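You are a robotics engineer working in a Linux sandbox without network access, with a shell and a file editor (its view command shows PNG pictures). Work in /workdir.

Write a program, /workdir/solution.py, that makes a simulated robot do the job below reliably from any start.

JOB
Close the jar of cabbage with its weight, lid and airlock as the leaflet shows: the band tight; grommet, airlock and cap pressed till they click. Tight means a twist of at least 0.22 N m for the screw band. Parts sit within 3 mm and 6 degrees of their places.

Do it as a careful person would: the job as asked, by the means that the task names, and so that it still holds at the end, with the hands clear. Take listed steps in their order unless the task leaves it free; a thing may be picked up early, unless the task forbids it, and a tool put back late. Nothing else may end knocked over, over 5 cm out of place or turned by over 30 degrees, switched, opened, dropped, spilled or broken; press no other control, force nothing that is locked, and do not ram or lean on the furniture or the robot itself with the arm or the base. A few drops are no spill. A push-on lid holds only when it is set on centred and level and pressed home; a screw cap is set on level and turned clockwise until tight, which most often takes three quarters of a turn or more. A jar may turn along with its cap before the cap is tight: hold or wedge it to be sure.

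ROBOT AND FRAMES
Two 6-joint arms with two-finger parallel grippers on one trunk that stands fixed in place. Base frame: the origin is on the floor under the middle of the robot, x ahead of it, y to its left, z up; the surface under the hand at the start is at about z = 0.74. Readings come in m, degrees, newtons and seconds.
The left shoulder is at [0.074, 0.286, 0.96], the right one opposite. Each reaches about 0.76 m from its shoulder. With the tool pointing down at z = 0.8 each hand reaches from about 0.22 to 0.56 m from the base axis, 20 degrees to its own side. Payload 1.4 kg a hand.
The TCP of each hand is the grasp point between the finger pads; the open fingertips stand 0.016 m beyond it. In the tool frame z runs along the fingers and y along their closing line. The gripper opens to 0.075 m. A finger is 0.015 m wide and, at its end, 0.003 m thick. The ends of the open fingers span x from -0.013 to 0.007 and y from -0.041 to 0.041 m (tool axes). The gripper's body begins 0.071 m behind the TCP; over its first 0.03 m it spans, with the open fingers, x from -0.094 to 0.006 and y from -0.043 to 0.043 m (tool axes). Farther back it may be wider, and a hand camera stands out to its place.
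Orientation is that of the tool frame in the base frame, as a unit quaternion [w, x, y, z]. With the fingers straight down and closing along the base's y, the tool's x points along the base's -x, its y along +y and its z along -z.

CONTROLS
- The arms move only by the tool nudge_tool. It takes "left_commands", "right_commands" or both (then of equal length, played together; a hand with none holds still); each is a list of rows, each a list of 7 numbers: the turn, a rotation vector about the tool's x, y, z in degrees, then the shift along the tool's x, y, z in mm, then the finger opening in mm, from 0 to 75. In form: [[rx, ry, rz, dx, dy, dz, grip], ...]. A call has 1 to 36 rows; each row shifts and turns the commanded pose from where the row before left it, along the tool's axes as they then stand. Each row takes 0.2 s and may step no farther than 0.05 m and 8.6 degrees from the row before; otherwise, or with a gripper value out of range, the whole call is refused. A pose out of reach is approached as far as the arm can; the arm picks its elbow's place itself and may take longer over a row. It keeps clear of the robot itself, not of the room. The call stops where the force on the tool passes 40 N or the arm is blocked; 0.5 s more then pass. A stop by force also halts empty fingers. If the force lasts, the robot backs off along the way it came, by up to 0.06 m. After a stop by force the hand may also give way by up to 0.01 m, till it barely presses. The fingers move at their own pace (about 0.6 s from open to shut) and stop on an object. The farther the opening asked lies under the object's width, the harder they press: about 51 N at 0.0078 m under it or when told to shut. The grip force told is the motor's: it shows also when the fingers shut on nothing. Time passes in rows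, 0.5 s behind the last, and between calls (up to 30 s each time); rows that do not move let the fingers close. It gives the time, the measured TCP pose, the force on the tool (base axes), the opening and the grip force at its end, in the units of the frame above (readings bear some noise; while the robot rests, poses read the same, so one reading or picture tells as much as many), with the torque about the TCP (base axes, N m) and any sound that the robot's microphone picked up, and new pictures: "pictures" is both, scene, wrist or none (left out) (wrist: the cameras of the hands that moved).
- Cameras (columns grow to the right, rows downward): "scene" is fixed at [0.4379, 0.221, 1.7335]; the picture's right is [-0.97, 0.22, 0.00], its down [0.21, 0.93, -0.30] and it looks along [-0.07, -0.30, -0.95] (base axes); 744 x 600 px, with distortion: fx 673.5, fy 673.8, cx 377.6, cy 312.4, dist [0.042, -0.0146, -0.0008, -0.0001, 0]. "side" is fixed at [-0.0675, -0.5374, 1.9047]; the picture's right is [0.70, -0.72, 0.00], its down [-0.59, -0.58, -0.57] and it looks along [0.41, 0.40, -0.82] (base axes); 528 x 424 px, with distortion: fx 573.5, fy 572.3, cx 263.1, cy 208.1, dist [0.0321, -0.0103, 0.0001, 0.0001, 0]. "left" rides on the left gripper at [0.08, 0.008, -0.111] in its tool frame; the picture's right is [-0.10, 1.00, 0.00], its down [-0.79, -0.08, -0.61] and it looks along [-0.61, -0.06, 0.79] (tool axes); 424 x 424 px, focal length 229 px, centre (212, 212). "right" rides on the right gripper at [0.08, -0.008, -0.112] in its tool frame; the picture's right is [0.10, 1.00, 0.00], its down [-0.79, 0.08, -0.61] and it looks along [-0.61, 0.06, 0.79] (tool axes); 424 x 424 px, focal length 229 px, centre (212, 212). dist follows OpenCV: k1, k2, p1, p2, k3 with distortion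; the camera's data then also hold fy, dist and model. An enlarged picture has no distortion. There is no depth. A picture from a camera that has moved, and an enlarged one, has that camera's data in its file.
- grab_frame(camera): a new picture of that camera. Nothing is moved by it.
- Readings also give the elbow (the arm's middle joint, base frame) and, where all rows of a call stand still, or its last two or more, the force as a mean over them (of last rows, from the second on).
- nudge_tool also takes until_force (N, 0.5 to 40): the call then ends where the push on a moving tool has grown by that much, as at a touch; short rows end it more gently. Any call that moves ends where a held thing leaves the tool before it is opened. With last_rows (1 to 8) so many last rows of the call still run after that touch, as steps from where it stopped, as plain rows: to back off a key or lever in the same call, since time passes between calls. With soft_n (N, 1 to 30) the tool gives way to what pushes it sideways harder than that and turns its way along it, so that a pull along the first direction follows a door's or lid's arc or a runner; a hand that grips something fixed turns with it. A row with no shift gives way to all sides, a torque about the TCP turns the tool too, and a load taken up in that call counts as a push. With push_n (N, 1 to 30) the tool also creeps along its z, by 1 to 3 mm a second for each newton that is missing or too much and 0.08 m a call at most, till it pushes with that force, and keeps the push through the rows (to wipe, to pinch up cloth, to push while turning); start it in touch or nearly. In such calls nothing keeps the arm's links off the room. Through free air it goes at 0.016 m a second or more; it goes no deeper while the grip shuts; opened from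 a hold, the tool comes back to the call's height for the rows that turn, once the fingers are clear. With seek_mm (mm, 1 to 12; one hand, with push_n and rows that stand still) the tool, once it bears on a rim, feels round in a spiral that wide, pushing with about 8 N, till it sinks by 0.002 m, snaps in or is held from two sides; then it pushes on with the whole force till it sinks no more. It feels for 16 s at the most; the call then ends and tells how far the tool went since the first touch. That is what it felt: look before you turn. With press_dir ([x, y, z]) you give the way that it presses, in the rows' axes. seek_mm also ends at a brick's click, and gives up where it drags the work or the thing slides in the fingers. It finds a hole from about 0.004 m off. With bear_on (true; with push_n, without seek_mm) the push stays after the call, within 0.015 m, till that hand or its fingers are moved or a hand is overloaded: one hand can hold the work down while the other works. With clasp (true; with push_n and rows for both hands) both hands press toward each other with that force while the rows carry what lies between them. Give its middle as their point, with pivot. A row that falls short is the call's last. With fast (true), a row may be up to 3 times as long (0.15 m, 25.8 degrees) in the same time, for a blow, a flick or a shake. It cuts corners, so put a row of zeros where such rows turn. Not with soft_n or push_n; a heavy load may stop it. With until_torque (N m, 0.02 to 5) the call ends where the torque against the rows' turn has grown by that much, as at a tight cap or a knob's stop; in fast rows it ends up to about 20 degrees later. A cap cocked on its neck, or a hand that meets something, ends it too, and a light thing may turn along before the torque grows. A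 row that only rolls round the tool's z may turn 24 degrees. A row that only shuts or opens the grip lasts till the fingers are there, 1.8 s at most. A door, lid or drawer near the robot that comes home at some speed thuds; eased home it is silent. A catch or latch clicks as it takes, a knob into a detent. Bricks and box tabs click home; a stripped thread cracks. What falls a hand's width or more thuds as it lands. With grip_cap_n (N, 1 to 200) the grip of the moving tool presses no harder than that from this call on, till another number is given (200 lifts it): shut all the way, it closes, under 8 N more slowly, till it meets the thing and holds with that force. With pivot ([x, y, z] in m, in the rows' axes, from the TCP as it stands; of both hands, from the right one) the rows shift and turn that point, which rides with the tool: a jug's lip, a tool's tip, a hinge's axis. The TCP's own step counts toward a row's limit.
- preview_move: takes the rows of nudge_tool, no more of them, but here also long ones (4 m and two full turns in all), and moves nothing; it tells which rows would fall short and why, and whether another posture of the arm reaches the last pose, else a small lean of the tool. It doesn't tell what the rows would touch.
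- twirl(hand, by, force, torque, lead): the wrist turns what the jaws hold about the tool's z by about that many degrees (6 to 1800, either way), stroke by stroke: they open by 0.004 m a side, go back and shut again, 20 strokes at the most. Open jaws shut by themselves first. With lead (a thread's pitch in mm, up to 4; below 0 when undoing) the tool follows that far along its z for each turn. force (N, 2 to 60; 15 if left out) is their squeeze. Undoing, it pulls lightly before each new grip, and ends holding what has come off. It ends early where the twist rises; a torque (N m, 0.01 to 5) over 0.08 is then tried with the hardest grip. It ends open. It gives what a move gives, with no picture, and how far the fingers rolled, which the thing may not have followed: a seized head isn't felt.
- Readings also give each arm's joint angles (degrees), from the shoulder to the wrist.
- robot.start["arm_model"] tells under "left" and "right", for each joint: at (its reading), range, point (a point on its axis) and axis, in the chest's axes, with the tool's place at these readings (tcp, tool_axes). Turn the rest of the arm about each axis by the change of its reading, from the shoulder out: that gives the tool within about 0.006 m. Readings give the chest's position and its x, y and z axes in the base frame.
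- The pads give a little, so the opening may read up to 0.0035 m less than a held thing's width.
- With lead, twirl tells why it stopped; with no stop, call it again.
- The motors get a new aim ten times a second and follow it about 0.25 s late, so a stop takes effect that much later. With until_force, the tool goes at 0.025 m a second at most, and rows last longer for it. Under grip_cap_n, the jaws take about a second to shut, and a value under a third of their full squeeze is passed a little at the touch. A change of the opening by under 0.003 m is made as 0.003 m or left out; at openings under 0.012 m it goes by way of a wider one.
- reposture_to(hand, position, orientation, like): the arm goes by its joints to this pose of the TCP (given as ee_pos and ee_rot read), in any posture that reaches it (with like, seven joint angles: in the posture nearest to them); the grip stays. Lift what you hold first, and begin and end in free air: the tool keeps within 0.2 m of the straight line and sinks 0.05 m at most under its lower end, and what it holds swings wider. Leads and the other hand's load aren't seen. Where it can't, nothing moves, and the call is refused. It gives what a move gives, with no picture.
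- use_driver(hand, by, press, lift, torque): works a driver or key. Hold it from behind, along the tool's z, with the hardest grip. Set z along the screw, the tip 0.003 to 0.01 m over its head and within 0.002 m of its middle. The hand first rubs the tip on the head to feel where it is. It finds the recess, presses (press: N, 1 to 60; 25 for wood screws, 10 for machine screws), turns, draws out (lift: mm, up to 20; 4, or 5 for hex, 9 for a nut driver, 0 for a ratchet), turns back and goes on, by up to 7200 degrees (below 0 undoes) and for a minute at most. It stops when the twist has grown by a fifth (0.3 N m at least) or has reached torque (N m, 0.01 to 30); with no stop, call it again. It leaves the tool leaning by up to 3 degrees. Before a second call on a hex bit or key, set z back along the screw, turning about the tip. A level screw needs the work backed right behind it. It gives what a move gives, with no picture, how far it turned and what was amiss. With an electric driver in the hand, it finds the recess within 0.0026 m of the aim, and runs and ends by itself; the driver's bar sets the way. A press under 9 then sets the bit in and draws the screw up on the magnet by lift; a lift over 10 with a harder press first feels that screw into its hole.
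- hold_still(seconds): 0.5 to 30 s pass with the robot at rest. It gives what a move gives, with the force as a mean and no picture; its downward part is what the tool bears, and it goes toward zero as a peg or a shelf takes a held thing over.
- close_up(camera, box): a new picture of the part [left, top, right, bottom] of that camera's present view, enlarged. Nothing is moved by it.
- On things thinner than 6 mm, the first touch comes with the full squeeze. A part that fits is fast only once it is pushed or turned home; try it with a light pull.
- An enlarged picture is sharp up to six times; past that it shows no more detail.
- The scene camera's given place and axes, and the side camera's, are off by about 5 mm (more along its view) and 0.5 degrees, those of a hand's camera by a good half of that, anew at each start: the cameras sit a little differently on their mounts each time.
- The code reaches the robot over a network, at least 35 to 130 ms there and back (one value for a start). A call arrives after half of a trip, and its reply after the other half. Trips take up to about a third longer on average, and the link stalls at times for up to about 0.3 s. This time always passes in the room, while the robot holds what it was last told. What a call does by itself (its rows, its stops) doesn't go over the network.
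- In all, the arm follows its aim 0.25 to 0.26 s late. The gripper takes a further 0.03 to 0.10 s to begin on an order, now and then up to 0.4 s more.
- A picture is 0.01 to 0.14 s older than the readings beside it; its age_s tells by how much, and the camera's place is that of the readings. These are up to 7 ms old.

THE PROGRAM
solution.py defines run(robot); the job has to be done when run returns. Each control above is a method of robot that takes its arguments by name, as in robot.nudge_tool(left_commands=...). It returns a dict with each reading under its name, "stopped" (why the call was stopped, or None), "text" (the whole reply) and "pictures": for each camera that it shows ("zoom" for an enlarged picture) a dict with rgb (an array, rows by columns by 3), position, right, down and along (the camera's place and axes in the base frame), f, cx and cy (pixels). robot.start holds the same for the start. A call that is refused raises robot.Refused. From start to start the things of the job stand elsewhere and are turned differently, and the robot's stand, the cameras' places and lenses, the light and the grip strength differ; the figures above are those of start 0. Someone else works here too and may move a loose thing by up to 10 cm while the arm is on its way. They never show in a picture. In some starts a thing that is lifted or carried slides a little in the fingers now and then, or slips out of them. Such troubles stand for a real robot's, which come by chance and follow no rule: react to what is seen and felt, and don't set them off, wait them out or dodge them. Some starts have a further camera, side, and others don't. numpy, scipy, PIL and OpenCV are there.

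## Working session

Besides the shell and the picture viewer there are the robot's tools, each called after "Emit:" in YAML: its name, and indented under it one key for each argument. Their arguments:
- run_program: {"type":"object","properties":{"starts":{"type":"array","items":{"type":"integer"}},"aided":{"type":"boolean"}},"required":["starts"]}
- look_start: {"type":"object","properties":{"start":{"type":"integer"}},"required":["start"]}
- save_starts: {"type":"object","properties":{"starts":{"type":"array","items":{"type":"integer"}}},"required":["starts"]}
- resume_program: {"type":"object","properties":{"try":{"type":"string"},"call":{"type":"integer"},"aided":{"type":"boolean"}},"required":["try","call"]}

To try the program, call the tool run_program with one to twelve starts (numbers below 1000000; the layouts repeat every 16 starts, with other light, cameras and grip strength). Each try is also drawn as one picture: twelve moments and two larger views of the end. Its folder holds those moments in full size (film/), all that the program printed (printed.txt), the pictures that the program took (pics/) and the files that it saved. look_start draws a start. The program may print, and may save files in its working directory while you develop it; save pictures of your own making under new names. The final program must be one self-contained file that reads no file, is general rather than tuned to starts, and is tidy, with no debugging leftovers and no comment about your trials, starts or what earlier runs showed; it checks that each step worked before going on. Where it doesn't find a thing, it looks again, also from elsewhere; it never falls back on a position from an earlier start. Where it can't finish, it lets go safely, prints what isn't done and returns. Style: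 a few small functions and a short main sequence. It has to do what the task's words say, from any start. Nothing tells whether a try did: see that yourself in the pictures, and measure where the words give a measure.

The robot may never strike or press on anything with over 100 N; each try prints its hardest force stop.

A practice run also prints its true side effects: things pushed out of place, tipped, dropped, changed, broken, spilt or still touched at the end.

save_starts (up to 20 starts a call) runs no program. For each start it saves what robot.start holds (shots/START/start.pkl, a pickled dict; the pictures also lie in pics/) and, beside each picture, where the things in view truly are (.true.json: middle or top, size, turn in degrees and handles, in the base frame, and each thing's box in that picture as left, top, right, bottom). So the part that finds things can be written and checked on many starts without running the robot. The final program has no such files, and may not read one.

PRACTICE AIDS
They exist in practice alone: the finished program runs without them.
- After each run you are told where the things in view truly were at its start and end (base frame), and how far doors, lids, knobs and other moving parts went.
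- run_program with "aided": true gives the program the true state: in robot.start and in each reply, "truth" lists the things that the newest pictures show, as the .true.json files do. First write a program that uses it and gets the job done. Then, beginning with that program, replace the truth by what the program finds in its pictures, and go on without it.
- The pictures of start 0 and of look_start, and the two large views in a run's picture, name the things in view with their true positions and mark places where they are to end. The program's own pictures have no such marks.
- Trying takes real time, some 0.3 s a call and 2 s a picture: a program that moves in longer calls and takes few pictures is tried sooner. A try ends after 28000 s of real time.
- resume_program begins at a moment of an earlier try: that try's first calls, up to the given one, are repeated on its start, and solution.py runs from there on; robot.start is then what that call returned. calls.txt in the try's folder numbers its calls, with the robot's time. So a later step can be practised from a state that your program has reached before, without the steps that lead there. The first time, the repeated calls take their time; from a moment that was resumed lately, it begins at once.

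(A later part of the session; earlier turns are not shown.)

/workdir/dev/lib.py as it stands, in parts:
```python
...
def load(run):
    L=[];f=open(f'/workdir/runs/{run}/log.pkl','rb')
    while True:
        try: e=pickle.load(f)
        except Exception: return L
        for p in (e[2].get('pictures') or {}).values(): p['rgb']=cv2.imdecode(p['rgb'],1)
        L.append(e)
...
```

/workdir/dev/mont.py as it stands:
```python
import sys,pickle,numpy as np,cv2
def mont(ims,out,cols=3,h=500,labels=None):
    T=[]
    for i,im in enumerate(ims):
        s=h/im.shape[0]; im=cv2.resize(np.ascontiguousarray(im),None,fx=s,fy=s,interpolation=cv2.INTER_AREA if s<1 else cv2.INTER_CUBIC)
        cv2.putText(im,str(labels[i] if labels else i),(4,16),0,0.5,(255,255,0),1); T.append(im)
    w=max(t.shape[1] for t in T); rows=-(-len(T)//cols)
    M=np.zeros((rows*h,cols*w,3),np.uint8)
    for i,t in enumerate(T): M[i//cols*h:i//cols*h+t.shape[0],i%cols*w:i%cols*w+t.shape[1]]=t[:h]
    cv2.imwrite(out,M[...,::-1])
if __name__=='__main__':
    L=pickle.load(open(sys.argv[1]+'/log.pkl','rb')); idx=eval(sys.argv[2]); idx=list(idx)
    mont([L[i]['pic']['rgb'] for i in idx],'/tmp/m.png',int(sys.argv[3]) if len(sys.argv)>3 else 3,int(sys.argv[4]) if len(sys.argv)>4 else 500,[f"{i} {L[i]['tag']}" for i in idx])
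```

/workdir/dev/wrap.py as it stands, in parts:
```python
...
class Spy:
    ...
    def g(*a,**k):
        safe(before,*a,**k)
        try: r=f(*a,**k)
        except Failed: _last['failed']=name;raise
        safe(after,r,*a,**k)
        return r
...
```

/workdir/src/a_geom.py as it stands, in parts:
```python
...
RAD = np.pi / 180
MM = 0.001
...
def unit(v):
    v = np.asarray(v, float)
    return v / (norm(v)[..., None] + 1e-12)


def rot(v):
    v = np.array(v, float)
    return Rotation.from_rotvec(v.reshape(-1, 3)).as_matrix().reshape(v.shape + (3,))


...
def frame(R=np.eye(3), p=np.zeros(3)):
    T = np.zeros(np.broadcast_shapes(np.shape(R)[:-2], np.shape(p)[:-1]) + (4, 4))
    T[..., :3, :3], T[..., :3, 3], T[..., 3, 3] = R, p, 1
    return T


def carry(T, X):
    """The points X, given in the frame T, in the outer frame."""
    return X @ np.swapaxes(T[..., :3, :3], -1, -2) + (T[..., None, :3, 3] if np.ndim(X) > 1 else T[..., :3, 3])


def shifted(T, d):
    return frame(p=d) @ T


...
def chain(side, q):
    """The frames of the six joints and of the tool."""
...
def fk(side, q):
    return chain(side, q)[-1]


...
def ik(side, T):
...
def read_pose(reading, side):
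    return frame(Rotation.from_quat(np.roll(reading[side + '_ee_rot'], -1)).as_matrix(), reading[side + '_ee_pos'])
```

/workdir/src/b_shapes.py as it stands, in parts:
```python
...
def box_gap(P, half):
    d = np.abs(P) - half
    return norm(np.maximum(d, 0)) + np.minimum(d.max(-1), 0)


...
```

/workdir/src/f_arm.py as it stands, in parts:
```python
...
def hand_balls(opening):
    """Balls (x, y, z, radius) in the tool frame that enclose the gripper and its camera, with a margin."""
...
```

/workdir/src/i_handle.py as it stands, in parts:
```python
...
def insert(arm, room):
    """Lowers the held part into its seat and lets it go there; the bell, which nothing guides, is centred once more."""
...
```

```bash
cd /workdir; cat dev/calls.py; python3 dev/calls.py 050_start128 822 862 | cut -c1-210
```

```text
import sys;sys.path.insert(0,'/workdir/dev')
import pickle,numpy as np
run,a,b=sys.argv[1],int(sys.argv[2]),int(sys.argv[3])
f=open(f'/workdir/runs/{run}/log.pkl','rb');i=0
while i<=b:
    try: n,kw,r=pickle.load(f)
    except Exception: break
    if i>=a:
        side=next((s for s in('left','right') if s+'_commands' in kw),None)
        if side:
            rows=np.array(kw[side+'_commands'])
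            print(i,side[0],len(rows),'rot',rows[:,:3].sum(0).round(1),'sh',rows[:,3:6].sum(0).round(1),'g',round(rows[-1,6],1),kw.get('grip_cap_n',''),'|',np.round(np.array(r[side+'_ee_pos'])*1000,1),'w',round(r[side+'_width']*1000,1),r[side+'_grip_force'],r[side+'_force'],(r['stopped'] or '')[:70],r.get('heard') or '')
        else: print(i,n,kw)
    i+=1
822 close_up {'camera': 'right', 'box': [143, 88, 256, 202]}
823 r 23 rot [ 32.7 -15.8 106.6] sh [ 6.2 57.5 13.8] g 55.0  | [ 300.7 -292.5  810.8] w 54.8 0.1 [1.1, -0.1, 0.1]  
824 r 2 rot [ 1.  -5.  11.6] sh [-4.3  6.8  2.8] g 55.0  | [ 300.6 -292.3  810.7] w 54.8 0.0 [0.3, -0.3, 0.3]  
825 close_up {'camera': 'right', 'box': [0, 0, 424, 424]}
826 close_up {'camera': 'right', 'box': [168, 114, 263, 210]}
827 r 5 rot [1.  1.5 0.1] sh [-3.8  0.6 36.6] g 55.0  | [ 300.6 -292.3  810.7] w 54.8 0.2 [0.5, -0.3, -0.6]  
828 r 3 rot [1.7 2.7 3. ] sh [27.  -6.4  4.5] g 55.0  | [ 300.6 -292.3  810.7] w 54.8 0.1 [1.0, -0.8, -0.3]  
829 r 1 rot [ 1.1 -0.2  0.2] sh [-0.8 -3.7  0.2] g 55.0  | [ 301.8 -294.7  810.9] w 54.8 0.1 [1.3, -1.1, 0.2]  
830 r 1 rot [ 0.3 -0.1  0.1] sh [-0.3 -1.2  0.1] g 55.0  | [ 301.8 -296.1  811. ] w 54.8 0.1 [-0.2, 0.4, -0.3]  
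831 r 1 rot [-0.1  0.   0. ] sh [ 0.1  0.3 -0. ] g 55.0  | [ 301.8 -296.1  811. ] w 54.8 0.1 [0.1, 0.5, -1.1]  
832 r 1 rot [-0.1  0.   0. ] sh [ 0.1  0.3 -0. ] g 55.0  | [ 302.5 -295.8  811.2] w 54.8 0.0 [0.5, -0.8, 0.2]  
833 r 1 rot [-0.   0.   0.1] sh [-0.  -0.1  0. ] g 55.0  | [ 302.4 -295.8  811.2] w 54.8 0.1 [0.2, -0.3, -0.6]  
834 r 1 rot [-0.   0.   0.1] sh [-0.  -0.1  0. ] g 55.0  | [ 302.4 -295.8  811.2] w 54.8 0.0 [0.6, 0.1, 0.5]  
835 r 1 rot [-0.   0.   0.1] sh [-0.  -0.1  0. ] g 55.0  | [ 302.4 -295.8  811.2] w 54.8 0.0 [0.2, -0.1, 0.0]  
836 r 1 rot [-0.   0.   0.1] sh [-0.  -0.1  0. ] g 55.0  | [ 302.6 -296.5  811.2] w 54.8 0.0 [1.5, 0.2, -0.3]  
837 r 1 rot [ 0.1 -0.1 -0.4] sh [ 0.2  0.8 -0.1] g 55.0  | [ 302.7 -296.3  811.2] w 54.8 0.0 [1.2, -0.5, 0.2]  
838 r 3 rot [-0.  0.  0.] sh [-0.6  1.2 20.6] g 55.0  | [ 302.7 -296.3  811.2] w 54.8 0.0 [0.8, -0.2, 0.4]  
839 r 1 rot [-0.1  0.   0.1] sh [0. 0. 0.] g 55.0  | [ 302.6 -296.3  811.2] w 54.8 0.1 [0.5, 0.0, 0.1]  
840 r 1 rot [-0.1  0.   0.1] sh [0. 0. 0.] g 55.0  | [ 302.7 -296.1  811.2] w 54.8 0.0 [0.9, -0.6, -1.0]  
841 r 1 rot [ 0.1 -0.  -0.1] sh [-0. -0. -0.] g 55.0  | [ 302.6 -296.1  811.1] w 54.8 0.2 [0.7, -0.3, 0.1]  
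842 r 1 rot [ 0.1 -0.  -0.1] sh [-0. -0. -0.] g 55.0  | [ 302.7 -296.   811.2] w 54.8 0.1 [0.0, 0.2, 0.8]  
843 r 1 rot [-0.1  0.   0.2] sh [-0.  -0.3  0. ] g 55.0  | [ 302.6 -296.8  811.1] w 54.8 0.0 [-0.1, -0.3, -0.6]  
844 r 1 rot [-0.3  0.1  0.1] sh [ 0.2  0.8 -0. ] g 55.0  | [ 302.6 -295.8  810.9] w 54.8 0.0 [0.8, 0.2, -0.3]  
845 r 1 rot [ 0.1 -0.  -0. ] sh [-0.1 -0.3  0. ] g 55.0  | [ 302.6 -295.8  810.9] w 54.8 0.1 [1.5, 0.5, 0.0]  
846 r 1 rot [ 0.1 -0.  -0. ] sh [-0.1 -0.3  0. ] g 55.0  | [ 302.6 -295.8  810.9] w 54.8 0.0 [0.8, 1.1, 0.3]  
847 r 1 rot [ 0.1 -0.  -0. ] sh [-0.1 -0.3  0. ] g 55.0  | [ 302.4 -296.2  810.8] w 54.8 0.1 [0.3, -0.1, -0.4]  
848 r 1 rot [ 0.1 -0.  -0.1] sh [ 0.   0.2 -0. ] g 55.0  | [ 302.4 -296.2  810.8] w 54.8 0.0 [1.3, 0.4, -1.6]  
849 r 1 rot [-0.  0.  0.] sh [-0.1  0.2  2.8] g 55.0  | [ 302.5 -296.1  810.8] w 54.8 0.0 [0.0, 0.2, 0.2]  
850 r 1 rot [ 0.1 -0.  -0.1] sh [-0. -0. -0.] g 55.0  | [ 302.4 -296.1  810.8] w 54.8 0.1 [-0.2, 1.1, -0.1]  
851 r 1 rot [ 0.1 -0.  -0.1] sh [-0. -0. -0.] g 55.0  | [ 302.7 -296.1  810.9] w 54.8 0.0 [1.3, 0.4, 0.1]  
852 r 1 rot [-0.1  0.1  0.2] sh [-0.  -0.3  0. ] g 55.0  | [ 302.6 -296.4  810.9] w 54.8 0.1 [-0.2, 0.3, -0.1]  
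853 r 1 rot [-0.2  0.   0.1] sh [ 0.   0.1 -0. ] g 55.0  | [ 302.  -296.4  810.6] w 54.8 0.0 [-1.1, 0.0, -0.4]  
854 r 1 rot [ 0. -0.  0.] sh [ 0.  0. -0.] g 36.0 15 | [ 302.1 -296.4  810.3] w 36.8 0.0 [-0.5, 0.0, -0.6]  
855 r 2 rot [ 0. -0.  0.] sh [ 0.  0. -0.] g 36.0  | [ 302.1 -296.5  810.3] w 36.8 0.1 [0.0, -0.2, 0.9]  
856 r 1 rot [ 0. -0.  0.] sh [ 0.  0. -0.] g 55.0  | [ 301.7 -296.3  810.2] w 54.8 0.2 [0.1, 0.0, -0.1]  
857 l 1 rot [ 0.2 -0.   0.4] sh [ 4.7 -1.8  2.3] g 75.0  | [ 107.   554.9 1079.3] w 73.6 0.1 [0.1, 1.2, 0.5]  
858 r 7 rot [ -0.9   3.  -11.4] sh [  9.4 -12.6 -58.4] g 55.0  | [ 265.  -310.5  854.9] w 54.8 0.0 [0.2, 0.1, -0.2]  
859 r 25 rot [36.2  2.4 70.9] sh [-110.6 -369.3 -250.8] g 55.0  | [ 156.9 -578.3 1177.1] w 54.8 0.0 [0.6, 0.8, -0.9]  
860 r 4 rot [ 6.1  5.2 13.1] sh [ 77.9 -41.2  58.4] g 55.0  | [ 107.5 -560.2 1087.2] w 54.8 0.1 [0.9, -1.0, 0.5]  
861 close_up {'camera': 'scene', 'box': [250, 198, 457, 404]}
862 close_up {'camera': 'scene', 'box': [0, 0, 744, 600]}
```

```bash
cd /workdir; cat > dev/g2.py <<'E'
import glob,re,sys,numpy as np,collections
D=collections.defaultdict(list)
for d in sorted(sum([glob.glob(f'/workdir/runs/{k}_start*') for k in sys.argv[1:]],[])):
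    L=open(d+'/out.txt').read().split('\n');part=None;last=None;cent=False
    for l in L:
        if l.startswith('====='): part=l.split()[1]
        if ' plan ' in l: cent=l.strip().endswith('None');last=None
        m=re.search(r'lowered, left (\S+) \[(.*)\]',l)
        if m and cent: last=(float(m[1]),np.array(m[2].split(),float))
        m=re.search(r'INSPECT (\w+) \[(.*?)\]',l)
        if m and last: D[part].append((d[-3:],last[0],last[1][2],round(float(np.hypot(*last[1][:2])),1),np.array(m[2].split(),float)));last=None
for p,v in D.items():
    print(p,' '.join(f'{a[1]:.1f}/{a[2]:.1f}/{a[3]}>{a[4][1]:.0f}' for a in v))
E
python3 dev/g2.py 047 050
```

```text
weight -1.6/-1.6/0.5>138 -1.4/-1.3/0.4>138 -3.6/0.3/1.4>138 0.4/-0.3/0.8>138 -0.8/3.2/1.5>138 -2.1/-0.3/0.5>138 -0.8/0.4/0.6>138 -1.9/-2.4/1.5>138 -0.4/0.2/0.4>138 -0.1/3.4/0.2>138 -1.5/-1.8/1.1>138 -0.4/-1.6/1.7>139 -0.3/-0.1/0.5>139 -0.4/2.8/0.7>138 -3.7/-3.8/1.7>138 -2.4/-2.6/1.6>138 0.2/0.3/0.8>139 -2.4/-1.0/0.4>138 -2.3/-2.2/0.6>138 -1.3/-0.5/0.4>138 -0.6/-0.4/0.6>138 -0.3/-0.6/0.6>138 0.2/-1.2/0.0>139 0.0/2.2/1.3>138
ring -1.1/-1.0/0.4>157 -0.2/0.3/1.7>157 0.4/1.3/0.9>157 0.8/3.1/1.3>161 0.2/2.8/1.6>157 -1.1/-1.1/1.1>157 -0.2/4.4/1.2>157 0.1/0.9/0.7>157 -0.5/0.0/1.1>157 -0.1/0.1/0.3>157 0.3/0.1/0.2>157 -0.6/0.5/0.9>157 0.2/1.5/0.3>157 -0.9/-0.6/0.9>157 -0.3/1.0/0.9>157 -0.7/-0.6/2.1>157 -1.2/-1.2/0.7>157 -0.7/-0.9/0.4>157 -1.0/2.0/0.7>157 -1.4/-0.8/1.7>157 0.4/3.1/1.6>160 -2.2/-2.1/1.1>157 -1.6/-0.9/0.7>157 -2.0/-1.4/1.3>157 -1.1/-1.3/0.9>157
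lid 0.5/0.8/0.2>4 0.1/1.4/0.9>4 0.0/0.1/0.3>4 0.2/0.1/0.5>4 0.2/2.2/0.9>4 0.2/0.5/0.8>4 0.2/0.7/0.1>4 0.1/1.8/0.4>4 1.5/3.5/0.8>4 -0.3/0.3/1.3>4 0.3/0.7/1.6>4 0.2/1.3/0.6>4 0.4/0.9/0.7>4 -0.3/0.2/0.6>4 -0.7/-0.1/1.1>4 0.3/0.4/0.1>4 -0.2/0.2/0.6>4 0.5/1.3/0.5>4 -0.1/0.9/1.4>4 0.3/0.4/2.0>4 0.4/0.7/0.7>4 0.4/0.8/1.5>4 0.3/1.2/0.6>4 -0.3/2.7/1.7>4
band 1.7/2.3/0.6>155 0.5/2.0/0.1>155 0.3/0.4/0.7>155 0.9/1.3/0.3>155 0.5/1.6/0.9>155 0.3/1.5/1.0>155 0.6/1.8/0.2>155 0.6/1.5/0.9>155 0.3/1.1/0.3>155 0.1/1.4/0.4>155 1.1/2.1/0.4>155 1.5/2.6/0.2>155 0.9/2.0/0.3>155 0.2/1.0/1.3>155 0.0/1.7/0.8>155 0.6/1.7/0.6>155 0.5/1.0/0.1>155 0.2/1.3/1.4>155 0.2/1.8/1.2>155 1.1/2.1/0.3>155 0.7/1.5/0.7>155 0.7/4.7/0.9>155 0.8/1.8/0.8>155 0.8/1.3/0.2>155
grommet 0.2/4.8/1.5>9 -0.4/-0.2/0.6>9 -0.3/0.9/1.7>9 -0.5/-0.1/0.4>9 0.2/0.2/1.3>9 -0.2/2.7/1.9>9 -0.2/0.2/0.5>9 0.2/0.6/0.6>9 -0.2/-0.8/0.8>9 -0.3/1.3/0.2>9 0.4/1.4/0.8>9 0.3/0.3/0.4>9 -0.1/0.3/0.6>9 0.0/0.1/0.8>9 0.3/1.9/1.1>9 0.3/1.0/0.4>9 0.2/-0.3/0.1>9 0.2/0.4/0.3>9 2.6/5.7/2.6>-2 0.4/-0.2/1.2>8 0.1/0.8/1.7>9 -0.0/1.1/0.1>9 0.5/0.5/0.9>9 -0.4/1.3/0.4>9
body -0.1/-0.3/0.5>5 -0.1/-0.2/0.4>5 -0.9/0.3/1.2>5 -0.4/-0.1/3.6>5 -1.3/-0.1/0.9>5 0.2/0.7/0.4>5 -0.0/1.1/0.4>5 -0.2/0.2/0.3>5 -0.6/0.3/1.1>5 -1.0/0.8/1.1>5 -0.3/-0.0/0.5>5 -1.5/0.3/0.8>5 -0.6/-0.6/0.3>5 -0.4/0.8/2.7>5 -0.0/-0.6/0.7>5 -0.2/-0.3/1.4>5 -1.6/-0.1/0.3>5 0.3/1.3/0.3>5 0.3/0.9/0.5>5 -0.1/1.4/0.5>5 -0.4/0.5/0.6>5 -0.1/1.0/2.6>5 0.1/1.5/0.5>5
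bell -1.4/-1.6/0.5>27 -1.3/-1.7/1.3>27 -1.9/-3.4/1.1>27 -3.8/-3.6/2.5>27 0.2/0.8/0.1>27 0.4/0.2/1.5>27 -1.1/-0.9/0.9>27 -2.1/-1.4/2.5>27 -3.1/-1.5/2.1>27 -5.4/-5.9/2.3>27 -1.7/-1.4/0.9>27 -5.6/-12.4/0.4>5 0.1/-1.4/0.7>27 -1.4/-1.7/0.6>27 -2.3/-3.1/0.6>27 -2.7/-2.2/1.4>27 -3.0/-3.0/0.8>27 -1.4/-1.6/1.4>27 -1.2/0.0/0.3>27 -2.7/-2.9/0.9>27 -0.7/-0.8/0.8>27 -1.2/-1.7/1.3>27 -2.7/-1.2/1.6>27
cap 0.1/0.1/0.1>68 -1.0/-1.0/0.9>67 -0.5/-0.6/1.7>67 -0.5/-0.7/0.9>67 -0.8/0.1/0.3>68 -1.6/-0.2/1.5>67 0.2/0.2/0.6>67 0.2/-0.2/0.9>67 -0.4/-0.5/0.9>68 0.2/0.1/0.6>67 -0.0/0.1/0.6>67 0.4/0.9/0.4>67 0.2/-0.2/1.6>68 0.3/0.1/0.7>67 -0.5/-0.4/0.9>67 -1.2/-1.2/0.7>68 0.3/0.8/0.7>67 -0.3/0.3/0.6>67 -0.0/-0.1/1.6>67 0.1/1.1/0.3>67 0.3/0.0/1.1>67
```

```bash
cd /workdir; cat > /tmp/a.py <<'E'
exec(open('/workdir/dev/lib.py').read())
f=open('/workdir/runs/050_start128/log.pkl','rb')
for i in range(973):
    n,kw,r=pickle.load(f)
    if i in (823,824,827,828,838,967,968,971):
        t=r['text'];print(i,[l for l in t.split('\n') if not l.startswith(('left','right','clock','chest','truth'))][:3].__repr__()[:420],r['right_joint angles'],r['right_ee_pos'],(read_pose(r,'right')[:3,:3]).round(2).T.tolist())
E
python3 /tmp/a.py; sed -n 1,138p src/a_geom.py | grep -n -A22 "^SIDES\|^LIMITS" | head -60
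```

```text
823 [] [2.6, -8.3, 0.0, 157.9, 0.1, 90.6, -2.6] [0.3007, -0.2925, 0.8108] [[-0.86, -0.08, -0.5], [-0.08, 1.0, -0.03], [0.51, 0.01, -0.86]]
824 [] [2.7, -8.3, 0.0, 157.9, 0.1, 90.6, -2.6] [0.3006, -0.2923, 0.8107] [[-0.86, -0.09, -0.5], [-0.08, 1.0, -0.03], [0.5, 0.01, -0.86]]
827 [] [2.7, -8.3, 0.0, 157.9, 0.1, 90.6, -2.6] [0.3006, -0.2923, 0.8107] [[-0.86, -0.09, -0.5], [-0.08, 1.0, -0.03], [0.5, 0.01, -0.86]]
828 [] [2.7, -8.3, 0.0, 157.9, 0.1, 90.6, -2.6] [0.3006, -0.2923, 0.8107] [[-0.86, -0.09, -0.5], [-0.08, 1.0, -0.03], [0.5, 0.01, -0.86]]
838 [] [2.4, -8.3, 0.0, 158.0, -0.6, 91.6, -2.6] [0.3027, -0.2963, 0.8112] [[-0.86, -0.08, -0.51], [-0.07, 1.0, -0.05], [0.51, -0.0, -0.86]]
967 [] [-9.0, -8.6, 0.0, 160.9, -8.7, 79.7, 22.9] [0.3184, -0.2939, 0.8194] [[-0.71, 0.5, -0.49], [0.35, 0.86, 0.36], [0.61, 0.08, -0.79]]
968 [] [-9.0, -8.6, 0.0, 160.9, -8.7, 79.7, 22.9] [0.3184, -0.2939, 0.8194] [[-0.71, 0.5, -0.49], [0.35, 0.86, 0.36], [0.61, 0.08, -0.79]]
971 ['stops so far: 1, the hardest at 49 N', "stopped in row 5 (right hand): the force on the tool passed its limit at 49 N (the readings are from after the stop) (hand on the robot's body); the commanded pose is now the measured one"] [-8.8, -3.1, 0.0, 157.9, -4.9, 78.7, 22.4] [0.3109, -0.2892, 0.8048] [[-0.77, 0.5, -0.4], [0.38, 0.86, 0.35], [0.52, 0.12, -0.85]]
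87:SIDES = {'left': 1, 'right': -1}
88:LIMITS = np.radians([[-140, 140], [-88, 118], [25, 175], [-88, 88], [-88, 88], [-118, 118]])
89-LINKS = np.array([[0, 0, 0], [0.02, 0, 0], [0, 0, 0.264], [0.245, 0, 0.06], [0.074, 0, 0], [0, 0, 0]])
90-AXES = np.eye(3)[[2, 1, 1, 1, 2, 0]]
91-STIFFNESS = np.array([80, 80, 80, 10, 10, 10.0])  # N m per radian
92-FLANGE = frame([[0, 0, 1], [0, 1, 0], [-1, 0, 0]], [0.1663, 0, -0.044])
93-
94-
95-def shoulder(side):
96-    return np.array([0.06, 0.3 * SIDES[side], 0.96])
97-
98-
99-def chain(side, q):
100-    """The frames of the six joints and of the tool."""
101-    q = q - np.array([0, 0, np.pi / 2, 0, 0, 0])
102-    frames = [frame(p=shoulder(side))]
103-    for j in range(6):
104-        frames.append(frames[-1] @ frame(rot(q[..., j, None] * AXES[j]), LINKS[j]))
105-    return frames[1:] + [frames[-1] @ FLANGE]
106-
107-
108-def fk(side, q):
109-    return chain(side, q)[-1]
110-
```

```bash
cd /workdir; cat > /tmp/a.py <<'E'
exec(open('/workdir/dev/lib.py').read())
A,R,start,n=pickle.load(open('/workdir/runs/050_start128/state_cap.pkl','rb'))
a=A[1];print(a['offsets']/RAD,a['shift'])
f=open('/workdir/runs/050_start128/log.pkl','rb');H=hand_balls(.055)
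for i in range(973):
    n,kw,r=pickle.load(f)
    if i in (823,838,967,971):
        T=read_pose(r,'right');q=ik('right',T);S=shifted(fk('right',q+a['offsets']),a['shift'])
        for nm,X in (('read',T),('true',S)):
            P=carry(X,H[:,:3]);g=box_gap(P-[0,0,.6],np.array([.14,.45,.31]))-H[:,3];k=g.argmin();print(i,nm,g[k].round(3),H[k]*1000,P[k].round(3))
        print('  links',[F[:3,3].round(3).tolist() for F in chain('right',q)[1:6]])
E
python3 /tmp/a.py; python3 - <<'E'
import sys;sys.path.insert(0,'/workdir/dev')
import cv2,numpy as np
a=cv2.imread('/workdir/start0/pics/000_scene.png');b=cv2.imread('/workdir/start0/pics/000_side.png')
import glob;print(glob.glob('/workdir/runs/050_start128/film/*')[:20])
E
```

```text
[-0.22  0.04  0.49 -2.43  0.58 -6.96] [0.   0.   0.01]
823 read -0.006 [  92.    0. -122.   26.] [ 0.16 -0.3   0.87]
823 true 0.001 [  92.    0. -122.   26.] [ 0.17 -0.32  0.87]
  links [[0.08, -0.299, 0.96], [0.041, -0.301, 1.221], [0.217, -0.293, 1.04], [0.254, -0.291, 0.976], [0.254, -0.291, 0.976]]
838 read -0.005 [  92.    0. -122.   26.] [ 0.16 -0.3   0.87]
838 true 0.003 [  92.    0. -122.   26.] [ 0.17 -0.32  0.87]
  links [[0.08, -0.299, 0.96], [0.042, -0.301, 1.221], [0.217, -0.294, 1.04], [0.255, -0.292, 0.976], [0.255, -0.292, 0.976]]
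967 read 0.013 [  92.    0. -122.   26.] [ 0.18 -0.26  0.87]
967 true 0.013 [  92.    0. -122.   26.] [ 0.18 -0.27  0.87]
  links [[0.08, -0.303, 0.96], [0.04, -0.297, 1.221], [0.206, -0.323, 1.032], [0.249, -0.33, 0.973], [0.249, -0.33, 0.973]]
971 read 0.011 [  92.    0. -122.   26.] [ 0.18 -0.26  0.87]
971 true 0.011 [  92.    0. -122.   26.] [ 0.18 -0.27  0.87]
  links [[0.08, -0.303, 0.96], [0.066, -0.301, 1.224], [0.223, -0.325, 1.028], [0.259, -0.331, 0.963], [0.259, -0.331, 0.963]]
['/workdir/runs/050_start128/film/05_498s.png', '/workdir/runs/050_start128/film/07_899s.png', '/workdir/runs/050_start128/film/03_199s.png', '/workdir/runs/050_start128/film/11_2043s.png', '/workdir/runs/050_start128/film/02_122s.png', '/workdir/runs/050_start128/film/09_1399s.png', '/workdir/runs/050_start128/film/06_688s.png', '/workdir/runs/050_start128/film/00_0s.png', '/workdir/runs/050_start128/film/10_1732s.png', '/workdir/runs/050_start128/film/01_52s.png', '/workdir/runs/050_start128/film/04_320s.png', '/workdir/runs/050_start128/film/08_1122s.png']
```

View /workdir/runs/050_start128/film.png

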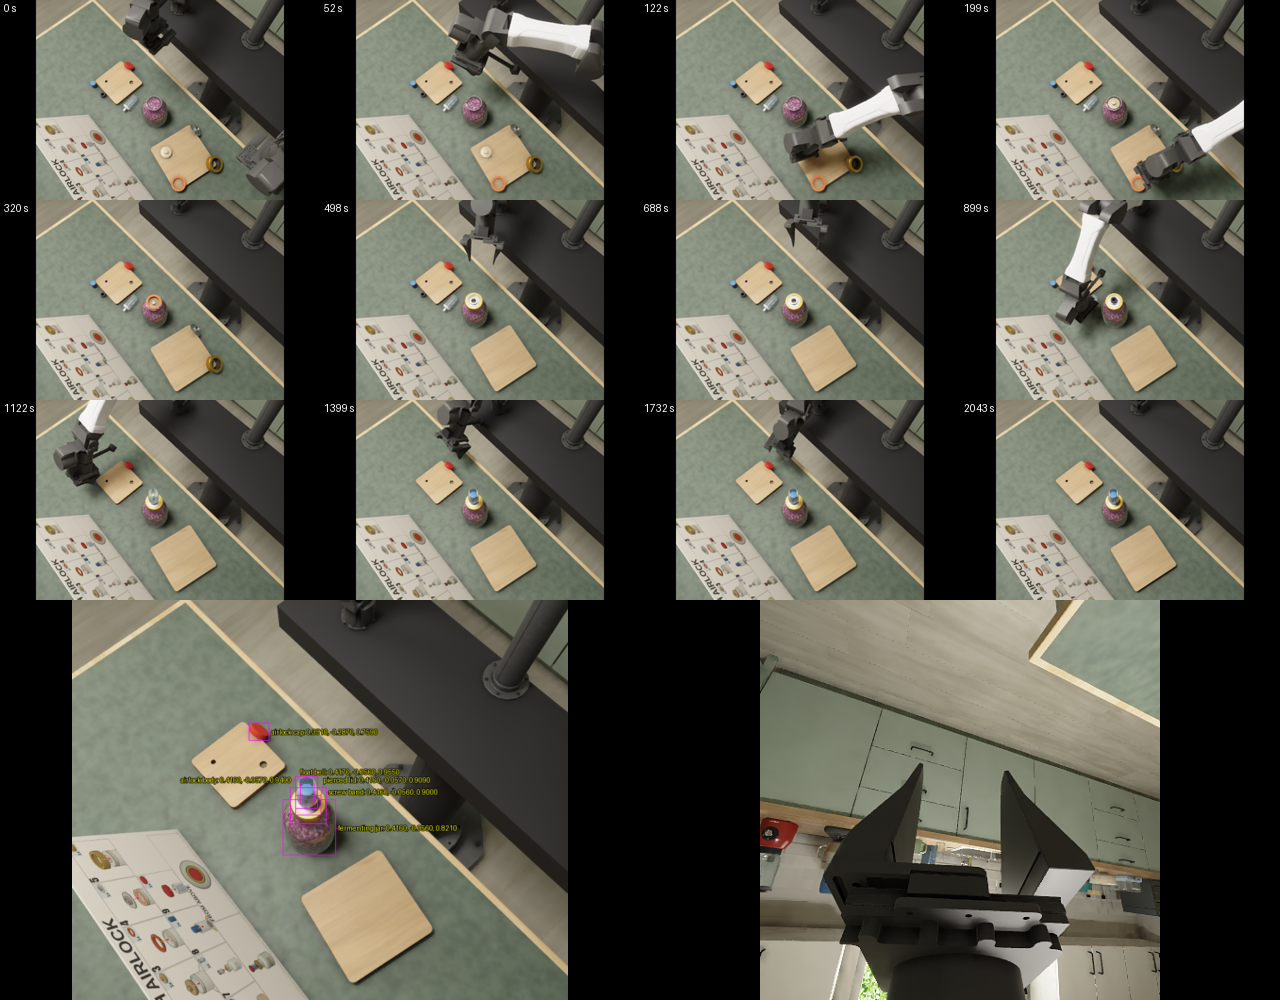

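```bash
cd /workdir; cat > /tmp/a.py <<'E'
exec(open('/workdir/dev/lib.py').read())
f=open('/workdir/runs/050_start128/log.pkl','rb');H=hand_balls(.055);C=None
for i in range(973):
    n,kw,r=pickle.load(f)
    if i==0: C=read_pose(r,'right')
    for row in kw.get('right_commands',[]):
        C=C@frame(rot(np.radians(row[:3])),np.array(row[3:6])*MM)
    if 'now the measured one' in r.get('text','') and 'right_commands' in kw and i!=971: C=read_pose(r,'right')
    if i in (821,823,824,827,828,838,849,967,968,971):
        T=read_pose(r,'right')
        for nm,X in (('cmd ',C),('read',T)):
            P=carry(X,H[:,:3]);g=box_gap(P-[0,0,.6],np.array([.14,.45,.31]))-H[:,3];k=g.argmin();print(i,nm,(X[:3,3]*1000).round(),(ik('right',X)/RAD).round(),g[k].round(3),(P[k]*1000).round())
        if i in (823,827): print(r['text'][:700])
E
python3 /tmp/a.py
```

```text
Traceback (most recent call last):
  File "/tmp/a.py", line 10, in <module>
    T=read_pose(r,'right')
  File "/workdir/src/a_geom.py", line 136, in read_pose
    return frame(Rotation.from_quat(np.roll(reading[side + '_ee_rot'], -1)).as_matrix(), reading[side + '_ee_pos'])
                                            ~~~~~~~^^^^^^^^^^^^^^^^^^
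KeyError: 'right_ee_rot'
```

```bash
cd /workdir; sed -i 's/if i in (821,823/if i in (823/; s/(823,824,827,828,838,849,967,968,971)/(823,824,827,828,838,849,967,971)/' /tmp/a.py; python3 /tmp/a.py
```

```text
823 cmd  [ 305. -287.  815.] [  2. -11. 161.  -5.  -2.   9.] -0.006 [ 160. -276.  863.]
823 read [ 301. -292.  811.] [  3.  -8. 158.   0.  -1.  -2.] -0.006 [ 160. -302.  870.]
clock: 1254.7
left_ee_pos: [0.1063, 0.5577, 1.0831]
left_ee_rot: [0.199, -0.619, 0.741, 0.167]
left_force: [0.5, -0.1, -1.7]
left_ft_torque: [0.01, -0.02, 0.02]
left_width: 0.0736
left_grip_force: 0.0
left_joint angles: [-79.7, -15.9, 0.0, 96.5, 69.3, 90.1, 0.1]
left_elbow: [0.0509, 0.2481, 1.214]
right_ee_pos: [0.3007, -0.2925, 0.8108]
right_ee_rot: [0.262, -0.042, 0.964, -0.005]
right_force: [1.1, -0.1, 0.1]
right_ft_torque: [-0.02, 0.04, 0.04]
right_width: 0.0548
right_grip_force: 0.1
right_joint angles: [2.6, -8.3, 0.0, 157.9, 0.1, 90.6, -2.6]
right_elbow: [0.042, -0.3011, 1.2211]
right hand out of reach, approached as far as the arm can: row 20 (row 20: the arm would meet the robot's bo
824 cmd  [ 311. -281.  816.] [  4. -12. 165. -12.  -5.  21.] 0.001 [ 167. -248.  853.]
824 read [ 301. -292.  811.] [  3.  -8. 158.   0.  -1.  -3.] -0.006 [ 160. -302.  870.]
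827 cmd  [ 337. -283.  790.] [  3.   3. 160. -21.  -4.  21.] 0.028 [ 194. -249.  831.]
827 read [ 301. -292.  811.] [  3.  -8. 158.   0.  -1.  -3.] -0.006 [ 160. -302.  870.]
clock: 1256.9
left_ee_pos: [0.1063, 0.5577, 1.0831]
left_ee_rot: [0.199, -0.619, 0.741, 0.167]
left_force: [1.4, -0.3, -0.1]
left_ft_torque: [0.03, -0.02, -0.02]
left_width: 0.0736
left_grip_force: 0.1
left_joint angles: [-79.7, -15.9, 0.0, 96.5, 69.3, 90.1, 0.1]
left_elbow: [0.0509, 0.2481, 1.214]
right_ee_pos: [0.3006, -0.2923, 0.8107]
right_ee_rot: [0.261, -0.043, 0.964, -0.005]
right_force: [0.5, -0.3, -0.6]
right_ft_torque: [0.03, 0.03, 0.05]
right_width: 0.0548
right_grip_force: 0.2
right_joint angles: [2.7, -8.3, 0.0, 157.9, 0.1, 90.6, -2.6]
right_elbow: [0.042, -0.3011, 1.2211]
right hand out of reach, approached as far as the arm can: row 1 (row 1: the arm would meet the robot's bod
828 cmd  [ 317. -281.  770.] [  4.   7. 163. -24.  -5.  25.] 0.013 [ 179. -240.  819.]
828 read [ 301. -292.  811.] [  3.  -8. 158.   0.  -1.  -3.] -0.006 [ 160. -302.  870.]
838 cmd  [ 329. -285.  753.] [  3.  15. 161. -30.  -6.  24.] 0.026 [ 192. -242.  803.]
838 read [ 303. -296.  811.] [  2.  -8. 158.  -1.  -1.  -3.] -0.005 [ 161. -303.  869.]
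849 cmd  [ 331. -286.  750.] [  3.  16. 160. -31.  -6.  24.] 0.027 [ 193. -242.  800.]
849 read [ 302. -296.  811.] [  2.  -8. 158.  -1.  -1.  -3.] -0.005 [ 161. -303.  868.]
967 cmd  [ -44. -341.  785.] [-168.  -17.  168.   20.    8.   -6.] -0.1 [ -43. -308.  809.]
967 read [ 318. -294.  819.] [ -9.  -9. 161.  -9.  10.  23.] 0.013 [ 179. -258.  871.]
971 cmd  [ -37. -339.  747.] [-168.   -1.  173.   -0.    7.   -5.] -0.112 [ -33. -302.  798.]
971 read [ 311. -289.  805.] [ -9.  -3. 158.  -5.  11.  22.] 0.011 [ 177. -258.  872.]
```

```bash
cd /workdir; cat > dev/g3.py <<'E'
import glob,pickle,sys,re,collections
for d in sorted(sum([glob.glob(f'/workdir/runs/{k}_start*') for k in sys.argv[1:]],[])):
    f=open(d+'/log.pkl','rb');i=0;D=collections.OrderedDict()
    while True:
        try: n,kw,r=pickle.load(f)
        except Exception: break
        for l in r.get('text','').split('\n'):
            if 'out of reach' in l: D.setdefault(re.sub(r'[\d.]+','#',re.sub(r'(, \d+)+','',l))[:330],[]).append(i)
        i+=1
    for k,v in D.items(): print(d[-3:],len(v),v[:5],k[k.index('('):] if '(' in k else k)
E
python3 dev/g3.py 047 050 | cut -c1-330
```

```text
128 62 [823, 824, 827, 828, 838] (row #: the arm would meet the robot's body; short by # m and # degrees)
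```

```bash
cd /workdir; python3 - <<'E'
import cv2,numpy as np
a=cv2.imread('/workdir/start0/pics/000_scene.png');b=cv2.imread('/workdir/start0/pics/000_side.png')
g=lambda x:(255*(x/255.)**.55).astype(np.uint8)
b=cv2.resize(b,None,fx=600/424,fy=600/424,interpolation=cv2.INTER_CUBIC)
cv2.imwrite('/tmp/m.png',np.hstack([g(a),g(b)]))
E
```

```text
(no output)
```

View /tmp/m.png

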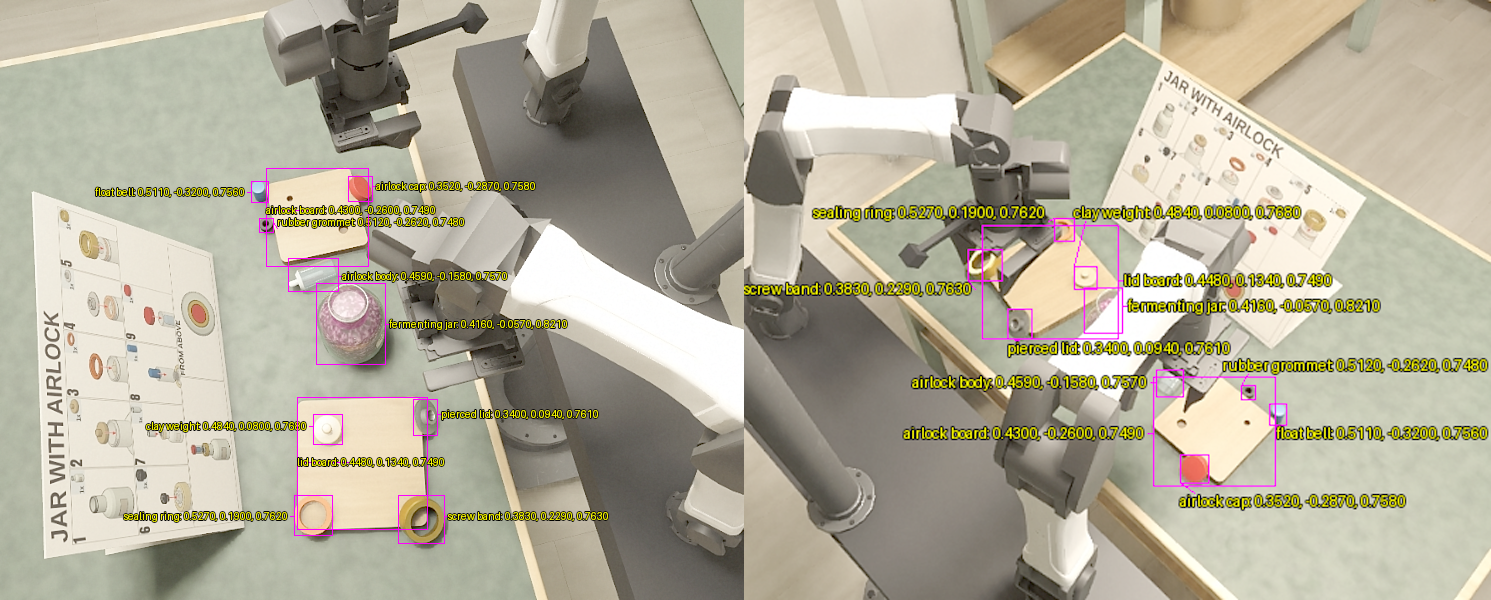

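```bash
cd /workdir; cat > /tmp/a.py <<'E'
exec(open('/workdir/dev/lib.py').read())
def cam(n):
    j=json.load(open(f'/workdir/start0/pics/000_{n}.json'));return j
def ray(j,u):
    K=np.array([[j.get('f',j.get('fx')),0,j['cx']],[0,j.get('fy',j.get('f')),j['cy']],[0,0,1]]);p=cv2.undistortPoints(np.array([[u]],float),K,np.array(j['dist'],float))[0,0]
    return unit(p[0]*np.array(j['right'])+p[1]*np.array(j['down'])+np.array(j['along']))
S,D=cam('scene'),cam('side')
for z in (.78,.8,.82,.84,.86,.88,.9):
    f=lambda j,u:(lambda r:(np.array(j['position'])+r*(z-j['position'][2])/r[2])[:2].round(3))(ray(j,u))
    k=424/600
    print(z,'scene',f(S,(456,50)),f(S,(503,185)),f(S,(642,598)),'rear',f(S,(607,18)),'base',f(S,(551,104)),'side',f(D,((746-744)*k,308*k)),f(D,((1000-744)*k,534*k)))
E
python3 /tmp/a.py; python3 - <<'E'
import cv2,numpy as np
a=cv2.imread('/workdir/start0/pics/000_scene.png');b=cv2.imread('/workdir/start0/pics/000_side.png')
g=lambda x:(255*(x/255.)**.5).astype(np.uint8)
cv2.imwrite('/tmp/m.png',np.hstack([cv2.resize(g(a[:200,400:660]),None,fx=2.5,fy=2.5,interpolation=cv2.INTER_CUBIC),cv2.resize(g(b[174:424,:300]),None,fx=2,fy=2,interpolation=cv2.INTER_CUBIC)]))
E
```

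```text
0.78 scene [ 0.14 -0.5 ] [ 0.13 -0.24] [0.12 0.38] rear [-0.13 -0.5 ] base [ 0.01 -0.36] side [0.04 0.42] [ 0.08 -0.16]
0.8 scene [ 0.14 -0.48] [ 0.14 -0.23] [0.13 0.38] rear [-0.12 -0.49] base [ 0.02 -0.35] side [0.04 0.41] [ 0.08 -0.17]
0.82 scene [ 0.15 -0.47] [ 0.14 -0.22] [0.14 0.37] rear [-0.11 -0.47] base [ 0.03 -0.34] side [0.04 0.39] [ 0.08 -0.18]
0.84 scene [ 0.16 -0.45] [ 0.15 -0.21] [0.14 0.37] rear [-0.09 -0.46] base [ 0.04 -0.33] side [0.03 0.37] [ 0.07 -0.18]
0.86 scene [ 0.16 -0.44] [ 0.15 -0.2 ] [0.15 0.37] rear [-0.08 -0.44] base [ 0.05 -0.31] side [0.03 0.35] [ 0.07 -0.19]
0.88 scene [ 0.17 -0.42] [ 0.16 -0.19] [0.16 0.36] rear [-0.07 -0.43] base [ 0.06 -0.3 ] side [0.03 0.34] [ 0.07 -0.2 ]
0.9 scene [ 0.17 -0.41] [ 0.17 -0.18] [0.16 0.36] rear [-0.06 -0.41] base [ 0.07 -0.29] side [0.03 0.32] [ 0.07 -0.2 ]
```

View /tmp/m.png

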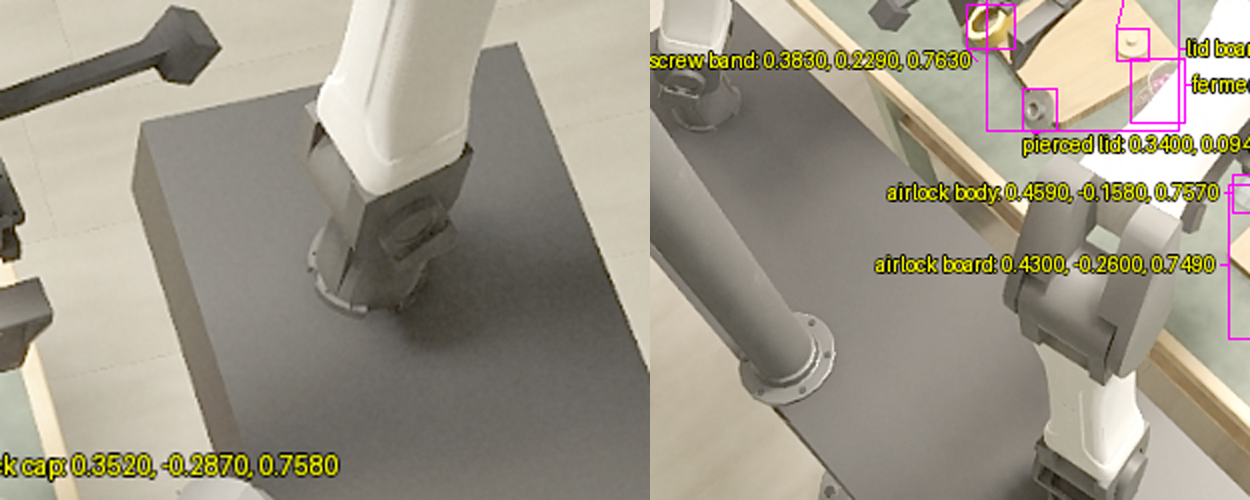

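```bash
cd /workdir; cat >> /tmp/a.py <<'E'
print()
for z in (.8,.82,.84,.86,.88,.9):
    f=lambda j,u:(lambda r:(np.array(j['position'])+r*(z-j['position'][2])/r[2])[:2].round(3))(ray(j,u))
    print(z,'scene',*[f(S,u).tolist() for u in((456.5,50),(496,182),(546,107))],'side',*[f(D,u).tolist() for u in((47,201),(180,301),(29,228),(68,352))],'mast scene',f(S,(688,272)).tolist())
E
python3 /tmp/a.py | tail -6
```

```text
0.8 scene [0.142, -0.483] [0.145, -0.235] [0.031, -0.346] side [0.137, 0.371] [0.185, -0.047] [0.066, 0.336] [-0.042, 0.028] mast scene [-0.088, -0.028]
0.82 scene [0.149, -0.468] [0.151, -0.226] [0.039, -0.334] side [0.133, 0.354] [0.18, -0.056] [0.063, 0.32] [-0.043, 0.018] mast scene [-0.077, -0.023]
0.84 scene [0.155, -0.453] [0.158, -0.216] [0.048, -0.322] side [0.129, 0.338] [0.176, -0.065] [0.061, 0.304] [-0.043, 0.008] mast scene [-0.066, -0.018]
0.86 scene [0.161, -0.438] [0.164, -0.206] [0.057, -0.309] side [0.125, 0.322] [0.171, -0.074] [0.058, 0.288] [-0.044, -0.003] mast scene [-0.054, -0.012]
0.88 scene [0.168, -0.423] [0.17, -0.196] [0.066, -0.297] side [0.122, 0.305] [0.166, -0.083] [0.056, 0.273] [-0.044, -0.013] mast scene [-0.043, -0.007]
0.9 scene [0.174, -0.408] [0.176, -0.186] [0.074, -0.285] side [0.118, 0.289] [0.162, -0.092] [0.053, 0.257] [-0.045, -0.023] mast scene [-0.032, -0.002]
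```

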